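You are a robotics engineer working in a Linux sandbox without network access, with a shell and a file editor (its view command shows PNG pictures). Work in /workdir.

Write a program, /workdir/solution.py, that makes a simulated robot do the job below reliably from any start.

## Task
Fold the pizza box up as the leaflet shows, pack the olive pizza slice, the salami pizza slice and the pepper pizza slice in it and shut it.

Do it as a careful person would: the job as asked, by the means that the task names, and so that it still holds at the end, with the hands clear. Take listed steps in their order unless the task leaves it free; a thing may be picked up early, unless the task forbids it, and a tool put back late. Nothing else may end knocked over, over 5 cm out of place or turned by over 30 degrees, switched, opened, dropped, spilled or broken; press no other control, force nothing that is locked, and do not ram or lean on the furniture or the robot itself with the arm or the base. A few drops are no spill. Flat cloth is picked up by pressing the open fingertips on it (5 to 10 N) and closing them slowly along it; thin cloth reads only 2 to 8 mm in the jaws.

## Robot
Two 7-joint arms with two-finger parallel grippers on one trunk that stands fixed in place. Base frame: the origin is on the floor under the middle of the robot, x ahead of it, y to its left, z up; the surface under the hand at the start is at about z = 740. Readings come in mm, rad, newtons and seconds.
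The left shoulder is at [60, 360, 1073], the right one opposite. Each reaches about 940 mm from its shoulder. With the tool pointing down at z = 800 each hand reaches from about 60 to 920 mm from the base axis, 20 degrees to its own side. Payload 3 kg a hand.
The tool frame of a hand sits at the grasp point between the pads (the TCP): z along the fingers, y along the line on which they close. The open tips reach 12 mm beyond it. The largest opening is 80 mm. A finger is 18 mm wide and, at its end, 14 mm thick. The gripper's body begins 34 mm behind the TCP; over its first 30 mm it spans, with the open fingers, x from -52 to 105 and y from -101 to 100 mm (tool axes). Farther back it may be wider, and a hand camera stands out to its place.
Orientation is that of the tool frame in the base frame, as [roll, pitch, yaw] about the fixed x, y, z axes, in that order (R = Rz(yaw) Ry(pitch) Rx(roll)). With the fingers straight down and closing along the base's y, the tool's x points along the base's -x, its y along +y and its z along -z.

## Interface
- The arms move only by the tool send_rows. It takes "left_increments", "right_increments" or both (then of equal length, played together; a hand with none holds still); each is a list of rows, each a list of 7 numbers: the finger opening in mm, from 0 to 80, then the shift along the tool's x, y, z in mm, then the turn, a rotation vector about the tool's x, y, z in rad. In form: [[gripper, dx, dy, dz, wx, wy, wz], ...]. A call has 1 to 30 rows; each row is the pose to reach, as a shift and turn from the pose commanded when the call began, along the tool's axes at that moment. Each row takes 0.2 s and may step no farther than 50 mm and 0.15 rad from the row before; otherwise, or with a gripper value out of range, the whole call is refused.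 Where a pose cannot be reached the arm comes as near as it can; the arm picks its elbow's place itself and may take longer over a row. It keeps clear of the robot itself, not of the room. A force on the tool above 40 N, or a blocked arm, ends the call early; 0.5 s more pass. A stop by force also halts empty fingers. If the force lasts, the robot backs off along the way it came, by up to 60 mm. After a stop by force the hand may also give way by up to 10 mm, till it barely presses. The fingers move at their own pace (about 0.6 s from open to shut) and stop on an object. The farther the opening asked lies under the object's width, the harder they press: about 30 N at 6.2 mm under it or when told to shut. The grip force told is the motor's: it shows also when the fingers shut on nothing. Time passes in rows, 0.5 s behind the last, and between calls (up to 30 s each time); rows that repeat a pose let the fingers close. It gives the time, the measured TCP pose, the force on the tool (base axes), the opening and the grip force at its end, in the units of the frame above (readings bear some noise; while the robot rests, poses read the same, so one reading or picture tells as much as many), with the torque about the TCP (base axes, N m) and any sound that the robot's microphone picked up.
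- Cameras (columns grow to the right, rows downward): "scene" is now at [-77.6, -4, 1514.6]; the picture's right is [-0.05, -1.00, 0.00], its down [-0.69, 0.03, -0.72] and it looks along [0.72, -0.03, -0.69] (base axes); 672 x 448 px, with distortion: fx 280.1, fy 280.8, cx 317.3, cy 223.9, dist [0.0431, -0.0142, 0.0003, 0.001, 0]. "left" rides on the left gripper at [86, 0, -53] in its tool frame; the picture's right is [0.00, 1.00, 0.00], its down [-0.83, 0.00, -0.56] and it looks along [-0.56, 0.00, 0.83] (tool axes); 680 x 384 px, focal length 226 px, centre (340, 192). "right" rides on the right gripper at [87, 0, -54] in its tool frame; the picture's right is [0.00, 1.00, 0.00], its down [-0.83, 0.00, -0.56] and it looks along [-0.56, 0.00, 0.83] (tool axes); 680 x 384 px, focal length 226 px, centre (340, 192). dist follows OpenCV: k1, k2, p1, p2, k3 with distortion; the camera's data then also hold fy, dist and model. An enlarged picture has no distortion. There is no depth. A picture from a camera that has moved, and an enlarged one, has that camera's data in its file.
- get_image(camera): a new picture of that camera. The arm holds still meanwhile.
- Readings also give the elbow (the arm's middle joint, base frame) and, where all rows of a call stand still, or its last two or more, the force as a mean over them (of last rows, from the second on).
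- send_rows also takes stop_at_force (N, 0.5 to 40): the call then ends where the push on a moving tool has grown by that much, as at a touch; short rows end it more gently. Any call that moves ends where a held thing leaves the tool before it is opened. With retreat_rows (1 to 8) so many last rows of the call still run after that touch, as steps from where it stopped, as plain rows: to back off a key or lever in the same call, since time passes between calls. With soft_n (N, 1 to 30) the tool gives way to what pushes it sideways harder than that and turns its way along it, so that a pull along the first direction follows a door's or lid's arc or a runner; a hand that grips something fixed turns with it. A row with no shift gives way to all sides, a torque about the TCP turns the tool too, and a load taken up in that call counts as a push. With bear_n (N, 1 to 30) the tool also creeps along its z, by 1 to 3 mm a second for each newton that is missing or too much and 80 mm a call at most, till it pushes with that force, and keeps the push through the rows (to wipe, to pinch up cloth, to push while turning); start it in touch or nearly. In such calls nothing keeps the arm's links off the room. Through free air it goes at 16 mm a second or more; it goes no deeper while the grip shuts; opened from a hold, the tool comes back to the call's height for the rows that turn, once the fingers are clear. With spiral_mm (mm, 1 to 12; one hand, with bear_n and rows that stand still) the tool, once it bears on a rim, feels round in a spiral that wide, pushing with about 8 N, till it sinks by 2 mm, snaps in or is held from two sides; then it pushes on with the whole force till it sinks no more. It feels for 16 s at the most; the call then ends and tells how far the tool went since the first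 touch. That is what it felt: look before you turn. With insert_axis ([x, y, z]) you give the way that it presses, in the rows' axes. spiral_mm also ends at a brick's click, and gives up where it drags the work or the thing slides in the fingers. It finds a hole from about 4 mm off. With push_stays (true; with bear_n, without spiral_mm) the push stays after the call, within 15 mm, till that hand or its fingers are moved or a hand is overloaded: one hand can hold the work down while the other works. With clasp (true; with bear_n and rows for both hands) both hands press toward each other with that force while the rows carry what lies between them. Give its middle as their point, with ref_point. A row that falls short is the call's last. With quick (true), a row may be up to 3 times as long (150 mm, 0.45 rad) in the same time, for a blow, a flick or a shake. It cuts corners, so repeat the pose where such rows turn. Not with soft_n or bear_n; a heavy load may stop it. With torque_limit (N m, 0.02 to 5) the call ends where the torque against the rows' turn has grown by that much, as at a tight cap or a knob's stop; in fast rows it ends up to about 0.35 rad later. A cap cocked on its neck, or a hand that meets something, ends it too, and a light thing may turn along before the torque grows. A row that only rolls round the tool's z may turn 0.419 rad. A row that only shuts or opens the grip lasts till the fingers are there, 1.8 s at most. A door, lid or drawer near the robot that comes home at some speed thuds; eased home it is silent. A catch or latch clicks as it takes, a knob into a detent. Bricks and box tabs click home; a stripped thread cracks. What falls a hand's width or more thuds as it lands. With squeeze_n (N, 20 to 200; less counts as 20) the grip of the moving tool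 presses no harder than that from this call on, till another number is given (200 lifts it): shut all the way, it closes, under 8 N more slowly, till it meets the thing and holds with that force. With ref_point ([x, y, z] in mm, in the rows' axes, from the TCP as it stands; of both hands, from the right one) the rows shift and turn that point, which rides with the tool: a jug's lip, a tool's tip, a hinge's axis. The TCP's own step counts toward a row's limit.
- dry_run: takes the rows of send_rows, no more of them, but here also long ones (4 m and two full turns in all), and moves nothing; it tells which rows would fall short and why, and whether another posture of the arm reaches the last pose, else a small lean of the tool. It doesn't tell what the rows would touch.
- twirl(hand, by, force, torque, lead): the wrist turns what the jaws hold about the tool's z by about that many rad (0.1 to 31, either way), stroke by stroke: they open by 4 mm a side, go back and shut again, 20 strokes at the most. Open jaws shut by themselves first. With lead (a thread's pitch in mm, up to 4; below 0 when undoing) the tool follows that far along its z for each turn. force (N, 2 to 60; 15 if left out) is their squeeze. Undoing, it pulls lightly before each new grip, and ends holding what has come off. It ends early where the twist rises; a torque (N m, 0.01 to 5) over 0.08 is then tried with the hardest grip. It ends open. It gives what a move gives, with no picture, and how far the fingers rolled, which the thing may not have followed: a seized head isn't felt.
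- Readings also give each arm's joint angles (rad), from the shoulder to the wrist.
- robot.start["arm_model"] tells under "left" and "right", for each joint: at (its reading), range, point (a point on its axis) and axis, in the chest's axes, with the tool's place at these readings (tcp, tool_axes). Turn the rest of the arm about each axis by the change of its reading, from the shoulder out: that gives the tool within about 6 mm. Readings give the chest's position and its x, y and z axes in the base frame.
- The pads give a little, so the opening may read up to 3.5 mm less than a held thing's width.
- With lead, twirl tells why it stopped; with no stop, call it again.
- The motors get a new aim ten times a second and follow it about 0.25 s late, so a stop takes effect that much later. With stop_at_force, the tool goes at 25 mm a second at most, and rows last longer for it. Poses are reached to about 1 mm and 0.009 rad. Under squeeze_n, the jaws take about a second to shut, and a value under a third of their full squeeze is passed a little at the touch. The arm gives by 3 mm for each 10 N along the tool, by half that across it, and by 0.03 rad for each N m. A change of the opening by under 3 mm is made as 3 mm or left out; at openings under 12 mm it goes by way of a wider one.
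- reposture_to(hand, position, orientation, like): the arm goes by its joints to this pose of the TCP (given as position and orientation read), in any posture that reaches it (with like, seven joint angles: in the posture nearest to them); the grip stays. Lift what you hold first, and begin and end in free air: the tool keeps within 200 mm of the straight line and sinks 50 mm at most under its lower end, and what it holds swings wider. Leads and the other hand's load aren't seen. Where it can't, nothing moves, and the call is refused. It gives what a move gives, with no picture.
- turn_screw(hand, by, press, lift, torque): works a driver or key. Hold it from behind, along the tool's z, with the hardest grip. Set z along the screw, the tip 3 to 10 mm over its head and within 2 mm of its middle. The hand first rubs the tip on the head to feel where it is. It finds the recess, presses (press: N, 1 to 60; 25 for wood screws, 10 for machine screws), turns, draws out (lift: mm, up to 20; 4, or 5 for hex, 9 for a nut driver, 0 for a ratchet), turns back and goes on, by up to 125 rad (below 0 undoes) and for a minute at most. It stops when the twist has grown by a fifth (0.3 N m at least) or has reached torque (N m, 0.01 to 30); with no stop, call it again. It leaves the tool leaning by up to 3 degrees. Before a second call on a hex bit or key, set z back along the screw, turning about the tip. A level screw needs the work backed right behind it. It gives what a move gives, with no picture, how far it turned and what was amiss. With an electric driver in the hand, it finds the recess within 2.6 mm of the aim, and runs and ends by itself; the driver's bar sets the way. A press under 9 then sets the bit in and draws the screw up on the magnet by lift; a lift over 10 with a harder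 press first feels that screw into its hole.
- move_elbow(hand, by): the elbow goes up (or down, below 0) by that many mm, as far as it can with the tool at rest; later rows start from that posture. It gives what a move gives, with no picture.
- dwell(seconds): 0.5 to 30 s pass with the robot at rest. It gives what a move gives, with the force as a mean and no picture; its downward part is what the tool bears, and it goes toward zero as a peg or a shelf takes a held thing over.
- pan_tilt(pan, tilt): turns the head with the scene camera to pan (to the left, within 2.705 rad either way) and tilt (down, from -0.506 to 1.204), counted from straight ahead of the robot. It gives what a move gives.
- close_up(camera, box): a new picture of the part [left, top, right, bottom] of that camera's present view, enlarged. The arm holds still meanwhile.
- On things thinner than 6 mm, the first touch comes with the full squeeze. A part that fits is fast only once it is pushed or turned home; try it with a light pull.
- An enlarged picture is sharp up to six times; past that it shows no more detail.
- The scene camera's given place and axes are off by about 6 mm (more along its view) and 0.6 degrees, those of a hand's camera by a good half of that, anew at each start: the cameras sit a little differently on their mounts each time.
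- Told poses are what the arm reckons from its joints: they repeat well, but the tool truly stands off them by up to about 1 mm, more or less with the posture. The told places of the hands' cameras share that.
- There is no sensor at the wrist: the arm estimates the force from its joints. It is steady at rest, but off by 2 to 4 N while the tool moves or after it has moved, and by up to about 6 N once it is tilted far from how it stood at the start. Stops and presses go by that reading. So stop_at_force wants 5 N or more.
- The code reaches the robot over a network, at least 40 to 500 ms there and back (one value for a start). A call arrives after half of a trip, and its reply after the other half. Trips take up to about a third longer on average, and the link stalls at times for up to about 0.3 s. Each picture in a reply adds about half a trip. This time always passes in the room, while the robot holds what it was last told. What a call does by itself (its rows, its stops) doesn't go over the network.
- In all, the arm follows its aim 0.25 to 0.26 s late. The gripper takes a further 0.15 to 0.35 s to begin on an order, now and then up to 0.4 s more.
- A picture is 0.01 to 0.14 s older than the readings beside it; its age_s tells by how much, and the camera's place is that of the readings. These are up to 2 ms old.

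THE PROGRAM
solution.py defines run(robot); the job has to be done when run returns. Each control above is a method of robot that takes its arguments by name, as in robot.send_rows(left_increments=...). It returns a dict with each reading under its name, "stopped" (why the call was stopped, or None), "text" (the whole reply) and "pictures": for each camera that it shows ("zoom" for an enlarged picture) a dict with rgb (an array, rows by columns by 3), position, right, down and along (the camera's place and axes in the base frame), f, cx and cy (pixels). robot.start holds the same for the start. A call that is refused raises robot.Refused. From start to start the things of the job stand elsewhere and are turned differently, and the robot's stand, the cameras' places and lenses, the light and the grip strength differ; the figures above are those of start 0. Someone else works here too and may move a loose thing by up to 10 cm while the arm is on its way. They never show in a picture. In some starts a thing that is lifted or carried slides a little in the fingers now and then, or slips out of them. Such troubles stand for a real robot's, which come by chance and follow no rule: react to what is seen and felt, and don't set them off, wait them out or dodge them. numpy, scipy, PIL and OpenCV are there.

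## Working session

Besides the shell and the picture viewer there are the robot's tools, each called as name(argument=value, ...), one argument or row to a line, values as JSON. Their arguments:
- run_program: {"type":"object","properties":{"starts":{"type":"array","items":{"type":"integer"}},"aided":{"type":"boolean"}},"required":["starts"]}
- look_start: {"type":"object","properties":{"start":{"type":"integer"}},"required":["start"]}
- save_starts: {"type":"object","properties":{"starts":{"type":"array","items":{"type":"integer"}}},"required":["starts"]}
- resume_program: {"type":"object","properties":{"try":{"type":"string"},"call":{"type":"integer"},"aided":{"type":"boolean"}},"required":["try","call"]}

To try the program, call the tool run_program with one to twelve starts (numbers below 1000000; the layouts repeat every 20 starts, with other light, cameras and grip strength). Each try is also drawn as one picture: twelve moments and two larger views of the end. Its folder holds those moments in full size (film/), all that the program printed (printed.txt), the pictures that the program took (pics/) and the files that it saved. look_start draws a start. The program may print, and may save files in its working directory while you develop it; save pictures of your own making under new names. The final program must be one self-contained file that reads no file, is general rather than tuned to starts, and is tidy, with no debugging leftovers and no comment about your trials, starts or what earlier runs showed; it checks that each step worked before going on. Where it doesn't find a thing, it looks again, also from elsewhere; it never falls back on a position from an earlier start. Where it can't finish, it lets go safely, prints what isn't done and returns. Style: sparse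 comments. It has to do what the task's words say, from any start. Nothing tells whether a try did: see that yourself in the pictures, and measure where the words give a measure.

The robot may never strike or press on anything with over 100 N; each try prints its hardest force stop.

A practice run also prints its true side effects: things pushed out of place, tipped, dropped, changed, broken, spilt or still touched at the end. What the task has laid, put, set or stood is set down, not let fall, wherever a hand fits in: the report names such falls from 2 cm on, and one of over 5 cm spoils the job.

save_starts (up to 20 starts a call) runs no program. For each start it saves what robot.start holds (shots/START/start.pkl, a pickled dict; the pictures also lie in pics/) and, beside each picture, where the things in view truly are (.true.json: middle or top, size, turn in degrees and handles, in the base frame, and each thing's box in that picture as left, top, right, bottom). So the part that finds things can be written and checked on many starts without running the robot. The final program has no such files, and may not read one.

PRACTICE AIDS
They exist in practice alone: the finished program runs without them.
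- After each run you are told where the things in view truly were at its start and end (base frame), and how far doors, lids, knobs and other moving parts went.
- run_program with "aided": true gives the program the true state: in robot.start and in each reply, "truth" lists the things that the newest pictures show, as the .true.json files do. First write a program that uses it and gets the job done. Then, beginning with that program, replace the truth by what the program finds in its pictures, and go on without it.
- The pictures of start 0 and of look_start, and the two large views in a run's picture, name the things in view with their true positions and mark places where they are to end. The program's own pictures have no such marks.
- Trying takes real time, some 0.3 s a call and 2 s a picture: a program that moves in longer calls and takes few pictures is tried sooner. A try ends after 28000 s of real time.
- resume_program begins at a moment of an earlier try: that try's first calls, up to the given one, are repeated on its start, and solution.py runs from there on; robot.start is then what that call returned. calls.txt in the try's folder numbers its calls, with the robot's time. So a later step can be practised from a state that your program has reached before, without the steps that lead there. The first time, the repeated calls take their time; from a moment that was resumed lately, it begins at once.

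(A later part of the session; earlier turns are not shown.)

```bash
cd /workdir && wc -l src/*.py && cat src/d_job.py
```

```text
  155 src/a_geom.py
  229 src/b_see.py
   85 src/b_slices.py
  104 src/c_arms.py
  693 src/d_job.py
 1266 total


# ---------------------------------------------------------------- the job

NEAR, FAR = ('side', -1), ('side', 1)
SPOTS = (0, -60, 0), (40, 30, 90), (-40, 30, 90)
FRONTS = [dict(front=a, top=b, inner=c) for a, b, c in ((35, 0, 0), (50, 48, 12), (50, 48, 52), (90, 85, 94))]
LIDS = [dict(back=a, lid=b) for a, b in ((0, 0), (14, 5), (27, 13), (42, 32), (55, 50), (88, 66), (90, 78), (90, 89))]


def springback(fold):
    """Where a fresh crease comes to rest after that fold."""
    return float(np.interp(fold, (0, 43, 70, 92, 108, 120, 144, 162, 172), (0, 19, 34, 46, 53, 62, 78, 88, 96)))


def between(*stations):
    return [a + k * (b - a) for a, b in zip(vec(*stations), stations[1:]) for k in arc(0, 1, 5 / max(*abs(b - a), 5))]


def jaws(gap, rows=3):
    return [(None, None, gap)] * rows


class Workplace:
    """What is known of the box, and the ways to look at it and to hold it."""

    def __init__(self, robot):
        self.robot, self.arms = robot, Arms(robot)
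        self.mounts = {camera: np.zeros(6) for camera in ('scene', *HANDS)}
        self.state = {'x': 690, 'y': -90, 'yaw': 0, **dict.fromkeys(NAMES[1:], 0.)}
        self.wide = self.edge = self.tray_side = self.holder = self.taken_from = None

    def view(self, camera, around=None):
        """A new picture; with `around`, a close-up from the head that takes in those points."""
        if around is None:
            picture = self.robot.get_image(camera=camera)['pictures'][camera]
        else:
            uv = np.clip(self.wide.project(around), 0, vec(*self.wide.light.shape[::-1]))
            box = [int(v) for v in (*uv.min(0), *uv.max(0))]
            picture = self.robot.close_up(camera=camera, box=box)['pictures']['zoom']
        return View(picture, self.mounts[camera], self.arms.capsules(camera))

    def close_up(self, margin=25):
        corners = np.vstack([PANELS[name][1] @ R.T + t for name, (R, t) in stand(self.state).items()])
        return self.view('scene', np.vstack([corners + margin * d for d in (EX, -EX, EY, -EY)]))

    def look(self, doubts=None, cameras=(), shapes=({},)):
        """Measures where the box is and how its panels stand, starting from each of the shapes it may have.

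        Returns how far the box is from where it was.
        """
        def fit(state, expected):
            for _ in range(2):
                state = search_pose(views[0], state, 12, 4, 2)
                for name in sorted(doubt, key=NAMES.index):
                    if doubt[name] >= 3:
                        state = search_angle(views, {**state, name: expected[name]}, name, 2.5 * doubt[name])
            return refine(views, state, state, {'x': 5, 'y': 5, 'yaw': 2, **doubt})

        doubt = {**dict.fromkeys(NAMES[1:], 1.5), 'back': 3, **(doubts or {})}
        before = self.state
        for far in (False, True):
            views = [self.close_up(130 if far else 25), *map(self.view, HANDS if far else cameras)]
            guesses = [before | shape for shape in shapes]
            fits = [fit(search_pose(views[0], guess, 126, 30, 6) if far else guess, guess) for guess in guesses]
            state = max(fits, key=lambda state: merit(views, state))
            self.share, count = agreement(views, state)
            if self.share > .6 and count > 40:
                self.state = state
                return np.linalg.norm([k * (state[name] - before[name]) for name, k in zip(POSE, (1, 1, 3))])
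        raise Failed('the box is not seen as it should be')

    def point(self, *p):
        R, t = stand(self.state)['base']
        return R @ p + t

    def way(self, *d):
        return rot(EZ, self.state['yaw']) @ d

    def at(self, point, R, gap=None, tip=(0, 0, 0), panel='base', angles=None):
        """The waypoint that puts the tool's point `tip` on a point of a panel, given as on the flat blank."""
        Q, t = stand({**self.state, **(angles or {})})[panel]
        return Q @ (point - R @ tip) + t, Q @ R, gap

    def astride(self, name, along, camera):
        """Waypoints with the fingers over a panel's free edge, by crease angle, opening and distance from the crease."""
        p, d = CREASES[name]
        return lambda angle, gap, r, lift=0, angles=None: self.at(
            p + along + r * d + lift * EZ, frame(-d, camera), gap, panel=name, angles={name: angle, **(angles or {})})

    def wall(self, hand):
        return self.astride(NEAR, 75 * EY, EY) if hand == 'left' else self.astride(NEAR, -70 * EY, -EY)

    def pinch(self, hand, waypoint):
        self.arms.move(hand, [waypoint] * 2 + jaws(0), step=12)
        if not 1.2 < self.arms.gap(hand) < 7:
            raise Failed('the card is not between the fingers')

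    def hold(self, hand, angle=None):
        """Takes the near side wall with that hand and stands it at the angle."""
        wall = self.wall(hand)
        if self.holder != hand:
            self.let_go()
            if self.state['yaw'] < -45:
                self.arms.move(hand, [(wall(90, 40, 200)[0], frame(-EZ, EY), 40)])
            for _ in range(4):
                self.arms.move(hand, [wall(max(self.state[NEAR], 65), 40, 130)])
                if self.look({NEAR: 4}) < 12:
                    break
            self.arms.move(hand, [wall(self.state[NEAR], 40, 80)])
            self.pinch(hand, wall(self.state[NEAR], 40, 39))
            self.holder, self.wall_rest = hand, self.state[NEAR]
        if angle:
            self.arms.move(hand, [wall(a, 0, 39) for a in arc(self.state[NEAR], angle)], step=15)
            self.state[NEAR] = angle

< truncated lines 174-466 >
...', s, -1, s)
        for s in (1, -1):
            def tuck(y, gap, clear=1.5, z=20):
                return self.at(vec(s * (103 + clear - gap / 2), y, z), frame(-EZ, -EY), gap, (0, 0, 12))

            ear = 'ear', s, -1
            for _ in range(4):
                if self.state[ear] > 84:
                    break
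                self.arms.go(right=[tuck(-135, 42, 4, 110), tuck(-135, 42, 4, 65)])
                self.arms.go(right=[tuck(-135, 42, 4), tuck(-120, 42, 3), tuck(-90, 41), tuck(-84, 37), tuck(-78, 33),
                                    tuck(-74, 29, 1), tuck(-70, 25, .5), tuck(-68, 21, 0), *[tuck(-68, 17, 0)] * 3], step=8)
                self.probe('tuck')
                self.arms.go(right=[tuck(-74, 29), tuck(-84, 37), tuck(-90, 42, 3), tuck(-125, 42, 4),
                                    tuck(-125, 42, 4, 130)], step=12)
                self.state[ear] = 87
                self.look({ear: 6}, ['right'])
            else:
                raise Failed('a back ear does not rest square')
        self.arms.park('right')

    def raise_lid(self):
        """Lifts lid and back wall upright by the flap, then bends the flap."""
        over = self.astride('flap', 0 * EX, -EX)

        def lift(*stations):
            self.arms.go(right=[over(flap, 0, 30, angles={'back': back, 'lid': lid}) for back, lid, flap in between(*stations)], step=25)

        self.hold('left', 90)
        self.bring(self.edge + 140, -110, -32)
        self.arms.go(right=[over(50, 70, 200), over(15, 70, 100)])
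        self.pinch('right', over(15, 70, 30))
        lift((self.state['back'], self.state['lid'], 15), (40, 5, 15), (70, 12, 10), (92, 23, 0))
        self.probe('up', ['scene', 'left'])
        lift((92, 23, 0), (70, 27, 8), (48, 42, 15))
        self.probe('up', ['scene', 'left'])
        lift((48, 42, 15), (30, 15, 15))
        self.state.update(back=30, lid=15)
        self.place((self.state['x'], self.state['y'], -12), hands=HANDS)
        self.fold('right', over, 'flap', 15, 120, 30)
        self.arms.go(right=jaws(50) + [over(62, 50, 80), over(30, 48, 110, -10)])
        self.look({'back': 5, 'lid': 4, 'flap': 8}, ['right'])

    def fold_flap(self):
        """Lays the flap flat on the lid between the jaws, so that it rests just past square."""
        over = self.astride('flap', 0 * EX, -EX)

        def crimp(*steps):
            return [over(0, gap, r, upper - gap / 2) for r, gap, upper in steps]

        for hold in (2.5, 2.5, 6, 6):
            if self.state['flap'] > 94:
                self.arms.park('right')
                return
            self.arms.go(right=crimp((75, 48, 22), (45, 48, 22)), step=15)
            self.arms.go(right=crimp((30, 48, 22), (6, 48, 22), (-1, 46, 22), (-6, 37, 21), (-8, 25, 19), (-9, 17, 15),
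                                     (-10, 12, 10), *[(-10, 0, 2)] * 3), step=6)
            self.robot.dwell(seconds=hold)
            self.arms.go(right=crimp((-10, 20, 18), (-6, 30, 27), (2, 36, 28), (14, 40, 26), (90, 48, 30)), step=10)
            self.state['flap'] = 99
            self.look({'back': 4, 'lid': 3, 'flap': 14}, ['right'])
        raise Failed('the flap does not stay folded')

    def fold_wings(self):
        """Each hand pinches a wing; one holds the box while the other folds."""
        self.for_packing()
        overs = {hand: self.astride(('wing', s), -18 * EY, -EY) for hand, s in zip(HANDS, (-1, 1))}
        for _ in range(4):
            self.arms.go(**{hand: [over(50, 70, 150), over(20, 70, 100)] for hand, over in overs.items()})
            if self.look() < 10:
                break
        self.arms.go(**{hand: [over(20, 70, 32)] * 2 + jaws(0) for hand, over in overs.items()}, step=12)
        if not all(1.2 < self.arms.gap(hand) < 7 for hand in HANDS):
            raise Failed('a wing is not between the fingers')
        for hand, s in (('right', 1), ('left', -1)):
            self.fold(hand, overs[hand], ('wing', s), 20, 108, 32)
        self.arms.go(**{hand: jaws(42) + [over(56, 42, 110)] for hand, over in overs.items()})
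        self.arms.park('right', 'left')
        self.look({('wing', 1): 8, ('wing', -1): 8, 'lid': 3})
        if min(self.state['wing', s] for s in (-1, 1)) < 40:
            raise Failed('a wing does not stay up')

    def slices(self):
        """Where the slices lie, as the head sees them; the left hand looks for any that it misses."""
        found = {}
        for y in (300, -100):
            around = vec(self.edge + 230, y, TABLE)
            found |= find_slices(self.view('scene', around + vec(*product((-250, 250), (-280, 280), (0,)))), around, 280)
        for y in (-100, 150, 400):
            if len(found) < len(KINDS):
                self.arms.go(left=[(vec(self.edge + 150, y, 980), DOWN, None)])
                found = find_slices(self.view('left'), vec(self.edge + 230, y, TABLE), 280) | found
        return found

    def take(self, kind, middle, heading):
        """Grips a slice lightly across its width and lifts it; one that is too far off is only drawn nearer."""
        height = 110
        for _ in range(8):
            plan = grasp_plan(middle, heading)
            p, lean = plan or grasp_plan(middle, heading, (20, 30, 38)) or (None, None)
            if p is None:
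                break
            R = food_frame(*lean)
            if not height:
                self.arms.go(left=[(p, R, 66)] * 2, step=12)
                for gap in (52, 46):
                    self.arms.go(left=jaws(gap, 1))
                if plan:
                    self.taken_from = p, lean
                    self.arms.go(left=[self.arms.lifted('left', 15), self.arms.lifted('left', 68 + abs(lean[1]))], step=15)
                    return lean
                inward = R[:, 1] * (1, 1, 0) * np.sign(R[:, 1] @ (SHOULDER['left'] - middle))
                self.arms.go(left=[(p + 60 * inward + EZ, R, None)] + jaws(62) + [(p + 60 * inward + 110 * EZ, R, 66)], step=12)
                middle, height = middle + 60 * inward, 110
                continue
            self.swing(p + height * EZ, lean, 66)
            before = middle, heading
            middle, heading = find_slices(self.view('left'), middle, 170).get(kind, (None, None))
            if middle is None:
                break
            miss = np.linalg.norm(middle - before[0]) + 50 * abs(sin(heading - before[1]))
            height = 110 if miss > 25 else 45 if miss > 7 or height > 45 else 0
        raise Failed(f'the {kind} slice is not where it can be taken')

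    def swing(self, p, lean, gap=None, **options):
        """Takes the left hand there with its camera passing on the left, as the wrist can turn."""
        start, R, _ = self.arms.aim['left']
        camera = (np.degrees(np.arctan2(R[1, 0], R[0, 0])) + 50) % 360 - 50
        halfway = (start + p) / 2 + unit(SHOULDER['left'] - p) * (30, 30, 0)
        halfway[2] = max(start[2], p[2])
        path = [(halfway, food_frame((camera + lean[0]) / 2), gap)] * int(np.linalg.norm(p - start) > 100 or abs(camera - lean[0]) > 60)
        self.arms.go(left=path + [(p, food_frame(*lean), gap)], **options)

    def lay(self, spot, heading, tilt):
        """Carries the held slice into the box; its end, seen from the hand, tells how it sits in the fingers."""
        lean = vec((heading - 45) % 180 + 45, 0, 0)
        self.swing(vec(*spot[:2], TABLE + 88 + abs(tilt)), lean, step=30, turn=6)
        p, R = self.arms.pose('left')
        grid = np.stack(np.broadcast_arrays(np.arange(12., 90)[:, None], np.arange(-12., 13)[None], 14), -1)
        food = food_colours(self.view('left'), grid @ R.T + p)[2].mean(1) > .25
        if not food[:10].all():
            self.taken_from = None
            raise Failed('the slice is no longer in the fingers')
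        slid = np.clip(12 + np.argmin([*food, False]) - SLICE[0], -22, 22) * R[:, 0]
        self.probe(f'slid{slid @ R[:, 0]:.0f}', ['left'])
        p = vec(*(spot - slid)[:2], TABLE + 21)
        self.arms.go(left=[(p + 55 * EZ, None, None)], step=15)
        self.arms.go(left=[(p, None, None)] * 2 + jaws(55) + [(p + 30 * EZ, None, 55)], step=8)
        self.taken_from = None
        self.arms.go(left=[(p + 130 * EZ, None, 55)])

    def inside(self, middle, heading):
        R, t = stand(self.state)['base']
        return abs((slice_corners(middle, heading) - t) @ R + (0, 2, 0))[:, :2].max() < 103

    def pack(self):
        """One slice goes across the back of the box, the other two side by side in front of it."""
        self.for_packing()
        for _ in range(7):
            self.arms.park('left')
            self.look()
            found = self.slices()
            packed = {kind: place for kind, place in found.items() if self.inside(*place)}
            if len(packed) == len(KINDS):
                return
            kind = next((kind for kind in KINDS if kind in found and kind not in packed), None)
            if kind is None:
                raise Failed('a slice is not found')

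            def spots(kind):
                places = [(self.point(x, y, 0), self.state['yaw'] + turn) for x, y, turn in SPOTS]
                return [p for p in places if not any(overlap(p, packed[k], 3) for k in packed if k != kind)]

            if not spots(kind):
                kind = max(packed, key=lambda k: len(spots(k)))
            lean = self.take(kind, *found[kind])
            self.look()
            if not spots(kind):
                raise Failed('there is no room in the box')
            self.lay(*spots(kind)[0], lean[1])
        raise Failed('the slices do not stay in the box')

    def lower_lid(self):
        """The fingertips squeeze both wings in and carry the lid over by them till they are between the sides."""
        def squeeze(s, back, lid, ahead=0, x=94.5, n=24, tilt=58, gap=0):
            p = self.at(vec(s * x, -157.5 - 160, HALF + n), DOWN, panel='lid', angles={'back': back, 'lid': lid})[0]
            R = rot(EZ, self.state['yaw']) @ rot(EX, -.3 * (back + lid - 20)) @ frame(vec(-s * sin(tilt), 0, -cos(tilt)), -EY)
            return p + self.way(0, ahead, 0) - R @ (9, s * (14 + gap / 2), 12), R, gap

        def both(*stations, **options):
            self.arms.go(**{hand: [squeeze(s, *at) for at in stations] for hand, s in zip(HANDS, (-1, 1))}, **options)

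        self.look({'back': 3, 'lid': 3, ('wing', 1): 4, ('wing', -1): 4})
        rest = self.state['back'], self.state['lid'], 0
        both((*rest, 160, 100, 10, 30), (*rest, 140, 14, 10, 30))
        both(*[(*rest, x, n, 10, 30) for x, n in ((122, 14), (112, 19), (103, 23), (94.5, 24))], step=5)
        self.probe('in', ['scene'])
        both(rest, step=10, turn=3.5)
        both((40, 22, 0), (50, 30, 0), (60, 37, 0), (70, 40, 0), (80, 42, 0), (88, 43, 3), step=8)
        self.probe('mid', ['scene', 'right'])
        both((90, 45, 15), (90, 51, 22), (90, 58, 25), (90, 66, 26), step=6)
        self.probe('end', ['scene', 'right'])
        self.arms.go(**{hand: [(self.arms.aim[hand][0] + self.way(s * dx, 0, dz), None, 0) for dx, dz in ((18, 0), (50, 70))]
                        for hand, s in zip(HANDS, (-1, 1))}, step=8)
        self.arms.park(*HANDS)
        self.state['x'], self.state['y'], _ = self.point(0, 30, 0)
        self.state.update({'back': 88, 'lid': 66, ('wing', 1): 88, ('wing', -1): 88})
        self.look({'lid': 8})

    def shut(self):
        """One fingertip presses the lid home, where the wings' spring holds it."""
        def press(angle):
            return self.at(vec(0, -106.5 + 180 * cos(angle), 54 + 180 * sin(angle)), DOWN, 0, (0, 14, 12))

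        for beyond in (.5, 1.5, 2.5):
            start = 184 - self.state['back'] - self.state['lid']
            self.arms.go(right=[press(start + 20), press(start)])
            home = self.arms.go(right=[press(a) for a in [*arc(start, -beyond, 2), -beyond]], step=6, stop_at_force=18, may_stop=True)
            self.probe('home', ['scene', 'left'])
            self.arms.go(right=[self.arms.lifted('right', 150)])
            self.arms.park('right')
            self.state.update(back=90, lid=89 if home else 78)
            self.look({'lid': 4})
            if self.state['back'] > 86 and self.state['back'] + self.state['lid'] > 177:
                return
        raise Failed('the lid does not stay down')

    def clear(self):
        """Lets go of whatever is held and takes both hands away."""
        if self.taken_from and self.arms.gap('left') < 50:
            p, lean = self.taken_from
            self.swing(p + (68 + abs(lean[1])) * EZ, lean, step=30, turn=6)
            self.arms.go(left=[(p, None, None)] * 2 + jaws(56), step=8)
        self.taken_from = None
        for hand in HANDS:
            if hand != self.holder and self.arms.aim[hand][0][2] < 1000:
                self.arms.move(hand, jaws(min(self.arms.gap(hand) + 22, 80)) + [self.arms.drawn_back(hand, 70)], step=12, may_stop=True)
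                self.arms.move(hand, [self.arms.lifted(hand, 100)], may_stop=True)
                self.arms.park(hand)
        self.let_go()


# What each step does, the angles that are in doubt after it has failed, and the shapes that the box may then have.
STEPS = (
    ('find the blank', Job.survey, None, None),
    ('fold the near side up', Job.fold_near_side, {NEAR: 30}, [{}]),
    ('fold the far side up', Job.fold_far_side, {FAR: 30}, [{}]),
    ('fold the front ears in', Job.fold_front_ears, {('ear', 1, 1): 35, ('ear', -1, 1): 35}, [{}]),
    ('raise the front wall', Job.raise_front, {'front': 16}, [{}]),
    ('roll and lock the inner wall', Job.roll_front, {'front': 5, 'inner': 8}, FRONTS),
    ('fold the back ears in', Job.fold_back_ears, {('ear', 1, -1): 35, ('ear', -1, -1): 35}, [{}]),
    ('raise the back wall and lid', Job.raise_lid, {'lid': 3, 'flap': 25}, LIDS[:4]),
    ('fold the flap', Job.fold_flap, {'lid': 3, 'flap': 20}, [{}]),
    ('fold the wings', Job.fold_wings, {('wing', 1): 22, ('wing', -1): 22}, [{}]),
    ('pack the slices', Job.pack, {}, [{}]),
    ('lead the wings in', Job.lower_lid, {'lid': 4, ('wing', 1): 16, ('wing', -1): 16}, LIDS[2:6]),
    ('shut the lid', Job.shut, {'lid': 3}, LIDS[5:]),
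)


def attempt(job, step, doubts, shapes):
    """Does a step; after a failure the hands go clear, the box is measured afresh and the step is tried again."""
    for again in range(4):
        try:
            if again:
                job.clear()
                if shapes:
                    job.look({NEAR: 5, **doubts}, HANDS, shapes)
            return step(job)
        except (Failed, job.robot.Refused) as error:
            print(f'{step.__name__}: {error}')
    raise Failed


def run(robot):
    job = Job(robot)
    for i, (_, *step) in enumerate(STEPS):
        try:
            attempt(job, *step)
        except Failed:
            print('Not done:', ', '.join(words for words, *_ in STEPS[i:]))
            with suppress(Failed, robot.Refused):
                job.clear()
            return
    print('The box is folded, packed and shut.')
```

```bash
cd /workdir && cat src/a_geom.py src/c_arms.py && cat dev/build.py dev/hooks.py
```

```text
"""Folds the pizza box, packs the three slices and shuts it.

Box frame: origin on the table under the middle of the base, Y to the front wall, z up.
s = -1 or 1 names a side by the sign of its X, e = 1 the front end and e = -1 the back.
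Lengths are in mm, angles in degrees.
"""
import re
from contextlib import suppress
from itertools import product

import cv2
import numpy as np
from scipy.spatial.transform import Rotation

TABLE = 740.0
HALF = 1.5  # half the card's thickness
HANDS = ('left', 'right')
SHOULDER = {'left': (60, 360, 1073), 'right': (60, -360, 1073)}
EX, EY, EZ = np.eye(3)


class Failed(Exception):
    pass


def vec(*v):
    return np.array(v, float)


def unit(v):
    v = np.asarray(v, float)
    return v / np.maximum(np.linalg.norm(v, axis=-1, keepdims=True), 1e-9)


def sin(a):
    return np.sin(np.radians(a))


def cos(a):
    return np.cos(np.radians(a))


def rot(axis, angle):
    return cv2.Rodrigues(unit(axis) * np.radians(angle))[0]


def frame(z, x):
    """Tool axes with the fingers along z and the camera towards x."""
    z = unit(z)
    x = unit(x - z * np.dot(x, z))
    return np.column_stack([x, np.cross(z, x), z])


def arc(a, b, step=8):
    return list(np.linspace(a, b, max(int(np.ceil(abs(b - a) / step)), 1) + 1)[1:])


def ramp(x, a, b):
    return float(np.clip((x - a) / (b - a), 0, 1))


DOWN = frame(-EZ, -EX)


# ---------------------------------------------------------------- the card

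def blank():
    """Panels of the flat blank: name -> (parent, outline), its last and first corner on the crease."""
    def wide(*half):
        return [*half, *[(-x, y) for x, y in half[::-1]]]

    panels = {
        'base': (None, wide((101.5, -106.5), (101.5, 106.5))),
        'front': ('base', wide((101.5, 106.5), (101.5, 157.5))),
        'top': ('front', wide((98.5, 157.5), (98.5, 164.5))),
        'inner': ('top', wide((98.5, 164.5), (96, 214))),
        'back': ('base', wide((101, -106.5), (101, -157.5))),
        'lid': ('back', wide((96.7, -157.5), (96.7, -360))),
        'flap': ('lid', wide((91, -360), (79.5, -400))),
    }
    for s in (-1, 1):
        def sided(*points):
            return [(s * x, y) for x, y in points]

        panels['side', s] = 'base', sided((101.5, -103.5), (151.5, -103.5), (151.5, 103.5), (101.5, 103.5))
        panels['wing', s] = 'lid', sided((96.7, -162.5), (107, -165.5), (118.3, -175), (129.4, -190.7), (138.9, -211),
                                         (138.9, -335.5), (96.7, -351.5))
        for e, end in ((1, 163.5), (-1, 160.3)):
            panels['ear', s, e] = ('side', s), sided((104, e * 103.5), (104, e * end), (139, e * end),
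                                                     (149.5, e * (end - 20)), (149.5, e * 103.5))
    return {k: (parent, np.array([(x, y, HALF) for x, y in line])) for k, (parent, line) in panels.items()}


PANELS = blank()
NAMES = list(PANELS)
POSE = ('x', 'y', 'yaw')


def crease(name):
    """A point on a panel's crease, and the flat direction in which the panel leaves it."""
    line = PANELS[name][1]
    d = np.cross(unit(line[-1] - line[0]), EZ)
    return (line[0] + line[-1]) / 2, d * np.sign(d @ (line.mean(0) - line[0]))


def border(name):
    """A panel as half-planes: inward normals and their least values."""
    line = PANELS[name][1]
    inward = np.cross(unit(np.roll(line, -1, 0) - line), EZ)
    inward *= np.sign(((line.mean(0) - line) * inward).sum(1))[:, None]
    return inward, (line * inward).sum(1)


CREASES = {name: crease(name) for name in NAMES[1:]}
BORDERS = {name: border(name) for name in NAMES}


def stand(state):
    """Turn and shift of every panel, from the flat blank to the base frame."""
    out = {'base': (rot(EZ, state['yaw']), vec(state['x'], state['y'], TABLE))}
    for name, (p, d) in CREASES.items():
        R, t = out[PANELS[name][0]]
        Q = rot((d[1], -d[0], 0), state[name])
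        out[name] = R @ Q, t + R @ (p - Q @ p)
    return out


def outline_samples(spacing=7):
    """Points along the edges: place, tangent, outward direction, panel, face (0 on a crease), parent (-1 on a cut)."""
    rows = []

    def add(name, a, b, out, parent=-1):
        n = max(int(np.linalg.norm(b - a) / spacing), 1)
        rows.extend((a + (b - a) * (i + .5) / n, unit(b - a), out, NAMES.index(name), face, parent)
                    for face in ((-1, 1) if parent < 0 else (0,)) for i in range(n))

    for name in NAMES[1:]:
        parent, line = PANELS[name]
        add(name, line[-1], line[0], -CREASES[name][1], NAMES.index(parent))
        hinged = [CREASES[k][0] for k in NAMES[1:] if PANELS[k][0] == name]
        for a, b in zip(line, line[1:]):
            out = np.cross(unit(b - a), EZ)
            out *= np.sign(out @ (a - line.mean(0)))
            if name == 'inner' and out[1] > .9:
                for x0, x1, dy in ((-94, -77, 0), (-69, -43, 3), (-35, 35, 0), (43, 69, 3), (77, 94, 0)):
                    add(name, vec(x0, a[1] + dy, HALF), vec(x1, a[1] + dy, HALF), out)
            elif all(abs(out @ (p - a)) > .5 for p in hinged):
                add(name, a, b, out)
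    for s in (-1, 1):
        for y, out in ((98, EY), (102.5, -EY)):
            add('base', vec(s * 39, y, HALF), vec(s * 72, y, HALF), out)
    return [np.array(column) for column in zip(*rows)]


POINT, TANGENT, OUTWARD, OWNER, FACE, PARENT = outline_samples()


# ---------------------------------------------------------------- moving

class Arms:
    """Plays paths of waypoints (position, axes, opening); None keeps that part as it is."""

    PARK = {'left': (480, 330, 1060), 'right': (480, -420, 1060)}

    def __init__(self, robot):
        self.robot, self.reading, self.clicks = robot, robot.start, 0
        self.aim = {hand: (*self.pose(hand), min(self.gap(hand), 80)) for hand in HANDS}

    def pose(self, hand):
        return (vec(*self.reading[hand + '_position']),
                Rotation.from_euler('xyz', self.reading[hand + '_orientation']).as_matrix())

    def gap(self, hand):
        return max(self.reading[hand + '_finger_gap'], 0)

    def force(self, hand):
        return vec(*self.reading[hand + '_ft_force'])

    def capsules(self, camera):
        """The arms as (end, end, radius), less what is behind that camera."""
        out = []
        for hand in HANDS:
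            (p, R), gap = self.pose(hand), self.gap(hand) / 2
            parts = [((0, k * (gap + 7), 4), (0, k * (gap + 13), -34), 16) for k in (-1, 1)]
            if hand != camera:
                parts += [((0, -75, -65), (0, 75, -65), 38), ((-30, 0, -65), (95, 0, -62), 26),
                          ((0, 0, -110), (0, 0, -260), 62)]
                model, joints = self.robot.start['arm_model'][hand], []
                Q, t = np.eye(3), vec(*self.reading['chest position'])
                for point, axis, a, b in zip(*map(model.get, ('point', 'axis', 'at')), self.reading[hand + '_joint angles']):
                    joints.append(Q @ point + t)
                    Q = Q @ rot(axis, np.degrees(b - a))
                    t = joints[-1] - Q @ point
                out += [(joints[3], joints[5], 105), (joints[5], joints[6], 70)]
            out += [(p + R @ a, p + R @ b, radius) for a, b, radius in parts]
        return out

    def lifted(self, hand, by, gap=None):
        return self.aim[hand][0] + by * EZ, None, gap

    def drawn_back(self, hand, by, gap=None):
        p, R, _ = self.aim[hand]
        return p - by * R[:, 2], None, gap

    def fill(self, paths, step, turn):
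        """Waypoints in small steps, the hands keeping pace with each other."""
        now = {hand: self.aim[hand] for hand in paths}
        poses = []
        for i in range(max(map(len, paths.values()))):
            goal = {h: [a if b is None else b for a, b in zip(now[h], path[min(i, len(path) - 1)])]
                    for h, path in paths.items()}
            shift = {h: goal[h][0] - now[h][0] for h in paths}
            swing = {h: Rotation.from_matrix(now[h][1].T @ goal[h][1]).as_rotvec() for h in paths}
            n = int(np.ceil(max(1, *[max(np.linalg.norm(shift[h]) / step, np.degrees(np.linalg.norm(swing[h])) / turn)
                                     for h in paths]) - 1e-4))
            poses += [{h: (now[h][0] + k * shift[h], now[h][1] @ cv2.Rodrigues(k * swing[h])[0], goal[h][2])
                       for h in paths} for k in np.arange(1, n + 1) / n]
            now = poses[-1]
        return poses

    def rows(self, poses):
        return {hand + '_increments': [
            [float(gap), *((p - self.aim[hand][0]) @ self.aim[hand][1]).tolist(),
             *Rotation.from_matrix(self.aim[hand][1].T @ R).as_rotvec().tolist()]
            for p, R, gap in (pose[hand] for pose in poses)] for hand in poses[0]}

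    def go(self, left=None, right=None, step=40, turn=8, may_stop=False, **options):
        """Returns True when the path was played to its end; a stop is a failure unless may_stop."""
        paths = {hand: path for hand, path in zip(HANDS, (left, right)) if path}
        poses = self.fill(paths, step, turn)
        while poses:
            part, poses = poses[:30], poses[30:]
            self.reading = self.robot.send_rows(**self.rows(part), **options)
            self.clicks += str(self.reading.get('heard')).count('click')
            stop = self.reading['stopped']
            row = int(re.search(r'row (\d+)|$', stop).group(1) or 1) if stop else len(part)
            self.aim.update(part[min(row, len(part)) - 1])
            short = [h for h in paths if h + ' hand out of reach' in self.reading['text']]
            miss = max([np.linalg.norm(self.pose(h)[0] - self.aim[h][0]) for h in short], default=0)
            for hand in paths if stop else short if miss > 1.5 else ():
                self.aim[hand] = (*self.pose(hand), self.aim[hand][2])
            if stop and 'left the tool' in stop:
                rest = part[row:] + poses or part[-1:]
                poses = self.fill({h: [pose[h] for pose in rest] for h in paths}, step, turn)
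            elif stop and may_stop:
                return False
            elif stop or miss > 5:
                raise Failed(stop or 'a pose is out of reach')
        return True

    def move(self, hand, path, **options):
        return self.go(**{hand: path}, **options)

    def park(self, *hands):
        for hand in hands:
            p = vec(*self.PARK[hand])
            self.reading = self.robot.reposture_to(hand=hand, position=p.tolist(), orientation=[np.pi, 0, np.pi],
                                                   like=[0, 0, 0, 2.2, 0, 1.0, 0])
            self.aim[hand] = p, DOWN, self.aim[hand][2]
# usage: build.py "stage stage" [loud] [run stage]   |   build.py final
import os, sys, glob, py_compile
core = ''.join(open(f).read() for f in sorted(glob.glob('/workdir/src/*.py')))
if sys.argv[1] != 'final':
    a = sys.argv[1:]; res = None
    ALL = 'survey fold_near_side fold_far_side fold_front_ears raise_front roll_front fold_back_ears raise_lid fold_flap fold_wings pack lower_lid shut'.split()
    st = a[0].split()
    direct = not a[0].endswith('+'); a[0] = a[0].rstrip('+')
    if ':' in a[0]: i, j = a[0].split(':'); st = ALL[ALL.index(i) if i else 0:ALL.index(j) + 1 if j else None]
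    if len(a) > 2:
        run = sorted(glob.glob(f'/workdir/runs/{a[2]}*'))[0]; res = f'{run}/ck_{a[3]}.pkl'
        calls = [l.split() for l in open(run + '/calls.txt') if 'dwell' in l]
        print(run, {l.split()[2]: min(calls, key=lambda c: abs(float(c[1]) - float(l.split()[3][2:])))[0] for l in open(run + '/log.txt') if '] ==' in l})
    core += open('/workdir/dev/hooks.py').read() + f'STAGES = {st}\nLOUD = {a[1] if len(a) > 1 else 2}\nRESUME = {res!r}\nDIRECT = {direct}\nPROBE = {os.environ.get("PROBE", "").split()}\n'
open('/workdir/solution.py', 'w').write(core); py_compile.compile('/workdir/solution.py', doraise=True)


# ---- dev hooks
import pickle, time, traceback
from PIL import Image
np.set_printoptions(precision=1, suppress=True, linewidth=220)
TN = {'front': 'front wall', 'top': 'wall top', 'inner': 'inner wall', 'back': 'back wall', 'lid': 'lid', 'flap': 'lid flap'}
for s_, n_ in ((-1, 'right'), (1, 'left')):
    TN['side', s_] = n_ + ' side'; TN['wing', s_] = n_ + ' lid wing'; TN['ear', s_, 1] = n_ + ' front ear'; TN['ear', s_, -1] = n_ + ' back ear'
def ab(k): return k if isinstance(k, str) else k[0][0] + ('n' if k[1] < 0 else 'f') + ('' if len(k) < 3 else 'F' if k[2] > 0 else 'B')
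class Spy:
    def __init__(s, robot): s.r = robot; s.start = robot.start; s.Refused = robot.Refused; s.T = {}; s.n = 0; s.log = open('log.txt', 'w'); s.k = 0
    def __getattr__(s, name):
        def f(**kw):
            r = getattr(s.r, name)(**kw); s.n += 1
            for t in r.get('truth') or []: s.T[t['name'].replace('pizza box ', '')] = t
            if name == 'send_rows':
                s.say('  mv', [(h[0], len(kw[h + '_increments']), vec(*r[h + '_position']), vec(*r[h + '_ft_force']), r[h + '_finger_gap'], r[h + '_finger_force']) for h in HANDS if h + '_increments' in kw], r['time_s'])
            if r.get('stopped'): s.say('   stop:', r['stopped'][:90], loud='left the tool' not in r['stopped'])
            for line in r.get('text', '').split('\n'):
                if 'out of reach' in line or line.startswith('heard'): s.say('   !', line.replace('out of reach, approached as far as the arm can', 'OOR')[:170], loud=True)
            return r
        return f
    def say(s, *a, loud=False):
        t = ' '.join(map(str, a)).replace('array', ''); s.log.write(f'[{s.n}] {t}\n'); s.log.flush()
        if loud: print(t)
_view, _look = Workplace.view, Workplace.look
def view(self, camera, around=None):
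    v = _view(self, camera, around); self.robot.__dict__.setdefault('views', []).append((camera, v)); return v
def look(self, doubts=None, cameras=(), shapes=({},)):
    kw = dict(shapes=shapes)
    R = self.robot; R.T = {}; R.views = []; before = dict(self.state); t0 = time.process_time(); err = None
    try: out = _look(self, doubts, cameras, **kw)
    except Failed as e: err = e
    R.k += 1; s = self.state; T = R.T
    pickle.dump(dict(views=[(c, {**v.picture, 'rgb': cv2.imencode('.png', v.rgb)[1]}, v.mount.copy(), v.blockers) for c, v in R.views], before=before, after=dict(s), doubts=doubts, truth=T, holder=self.holder, kw=kw), open(f'look{R.k:03d}.pkl', 'wb'))
    t = T.get('pizza box'); d = f"d=({s['x'] - t['centre'][0]:.1f},{s['y'] - t['centre'][1]:.1f},{(s['yaw'] - t['yaw']) % 360 - 180:.1f}) tilt={t.get('tilt')}" if t else ''
    ang = ' '.join(f"{ab(k)}={s[k]:.0f}" + (f"/{T[TN[k]]['now']:.0f}" if TN[k] in T else '') for k in NAMES[1:] if abs(s[k]) > 3 or abs(T.get(TN[k], {}).get('now', 0)) > 3)
    bad = err or any(TN[k] in T and abs(T[TN[k]]['now'] - s[k]) > (4 if k in ('back', 'lid') else 8) for k in NAMES[1:])
    R.say(f"L{R.k} {sys._getframe(1).f_code.co_name} ({s['x']:.0f},{s['y']:.0f},{s['yaw']:.0f}) {d} ok={self.share:.2f} n={len(R.views)} {ang} {time.process_time() - t0:.1f}s", 'LOST' if err else '', loud=LOUD > 1 or (LOUD and bad))
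    if err: raise err
    return out
import sys
def probe(self, tag, cams=None):
    R = self.robot
    if not PROBE: return
    R.T = {}; st = sys._getframe(1).f_code.co_name; R.p = R.__dict__.get('p', 0) + 1
    if not any(p in (st, tag) for p in PROBE): return
    for c in cams or (['left'] if 'front' in st else ['right', 'scene']):
        v = self.close_up() if c == 'scene' else self.view(c); Image.fromarray(v.rgb).save(f'p{R.p}{c[0]}.png')
    T = R.T; Q, t = stand(self.state)['base']; b = T.get('pizza box')
    R.say(f'  P{R.p} {tag}', f"box{(vec(*b['centre']) - t) @ Q}" if b else '', ' '.join(f"{ab(k)}={T[TN[k]]['now']:.1f}" for k in NAMES[1:] if abs(T.get(TN[k], {}).get('now', 0)) > 3 and st != 'lay' and (st not in ('shut', 'lower_lid') or k in ('back', 'lid') or k[0] == 'wing' or k[0] == 'ear' and k[2] < 0)),
          *[f"{k[0]}{(vec(*T[k + ' pizza slice']['centre']) - t) @ Q}" for k in KINDS if st == 'lay' and k + ' pizza slice' in T], *[f"|{h[0]}{(self.arms.pose(h)[0] + 12 * self.arms.pose(h)[1][:, 2] - t) @ Q} F{self.arms.force(h) @ Q} g{self.arms.gap(h)}/{self.arms.reading[h + '_finger_force']}" for h in HANDS if h != self.holder and (st not in ('shut', 'lower_lid') or h == 'right')], f"tilt={b.get('tilt')}" if b else '', loud=True)
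_fs = find_slices
def find_slices(view, around, reach):
    f = _fs(view, around, reach); R = SPY[0]; R.f = R.__dict__.get('f', 0) + 1; T = {k: R.T.get(k + ' pizza slice') for k in KINDS}
    pickle.dump(dict(pic={**view.picture, 'rgb': cv2.imencode('.png', view.rgb)[1]}, mount=view.mount, around=around, reach=reach, truth=T), open(f'sl{R.f:03d}.pkl', 'wb'))
    R.say(f'S{R.f}', sys._getframe(1).f_code.co_name, *[f"{k[0]}{m[:2] - T[k]['centre'][:2]}{(h - T[k]['yaw'] + 90) % 180 - 90:.0f}" if T[k] else f'{k[0]}@{m[:2]}' for k, (m, h) in f.items()], loud=LOUD > 1)
    return f
SPY = []
_clear = Job.clear
def clear(self):
    R = self.robot; R.c = R.__dict__.get('c', 0) + 1; R.T = {}
    if self.wide:
        Image.fromarray(self.close_up(60).rgb).save(f'fail{R.c}.png'); T = R.T; b = T.get('pizza box')
        R.say(f'FAIL{R.c} n={R.n}', b and (b['centre'], b['yaw'], b.get('tilt')), ' '.join(f"{ab(k)}={T[TN[k]]['now']:.0f}" for k in NAMES[1:] if abs(T.get(TN[k], {}).get('now', 0)) > 3), loud=True)
    return _clear(self)
Job.clear = clear
Workplace.probe = probe
Workplace.view, Workplace.look = view, look
def run(robot):
    robot = Spy(robot); job = Job(robot); SPY.append(robot)
    if RESUME:
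        d = pickle.load(open(RESUME, 'rb')); aim = d.pop('aim'); wide = d.pop('wide'); job.__dict__.update(d); job.wide = View(wide, job.mounts['scene'])
        job.arms.aim = aim
    for name in STAGES:
        try:
            if DIRECT: getattr(job, name)()
            else: attempt(job, *[p[1:] for p in STEPS if p[1].__name__ == name][0])
        except Exception as e:
            print('ABORT', name, repr(e), [(f.name, f.lineno) for f in traceback.extract_tb(e.__traceback__)][1:], job.arms.reading['left_joint angles'], job.arms.reading['right_joint angles'])
            if job.wide: Image.fromarray(job.close_up().rgb).save('abort.png')
            return
        job.arms.reading = robot.dwell(seconds=.51)
        pickle.dump({**{k: v for k, v in job.__dict__.items() if k not in ('robot', 'arms', 'wide')}, 'aim': job.arms.aim, 'wide': job.wide.picture}, open(f'ck_{name}.pkl', 'wb'))
        robot.say(f'== {name} t={job.arms.reading["time_s"]:.0f} n={robot.n}' + (f' edge={job.edge} tray={job.tray_side:.0f}' if name == 'survey' else ''), loud=LOUD > 1 or name == STAGES[-1])
```

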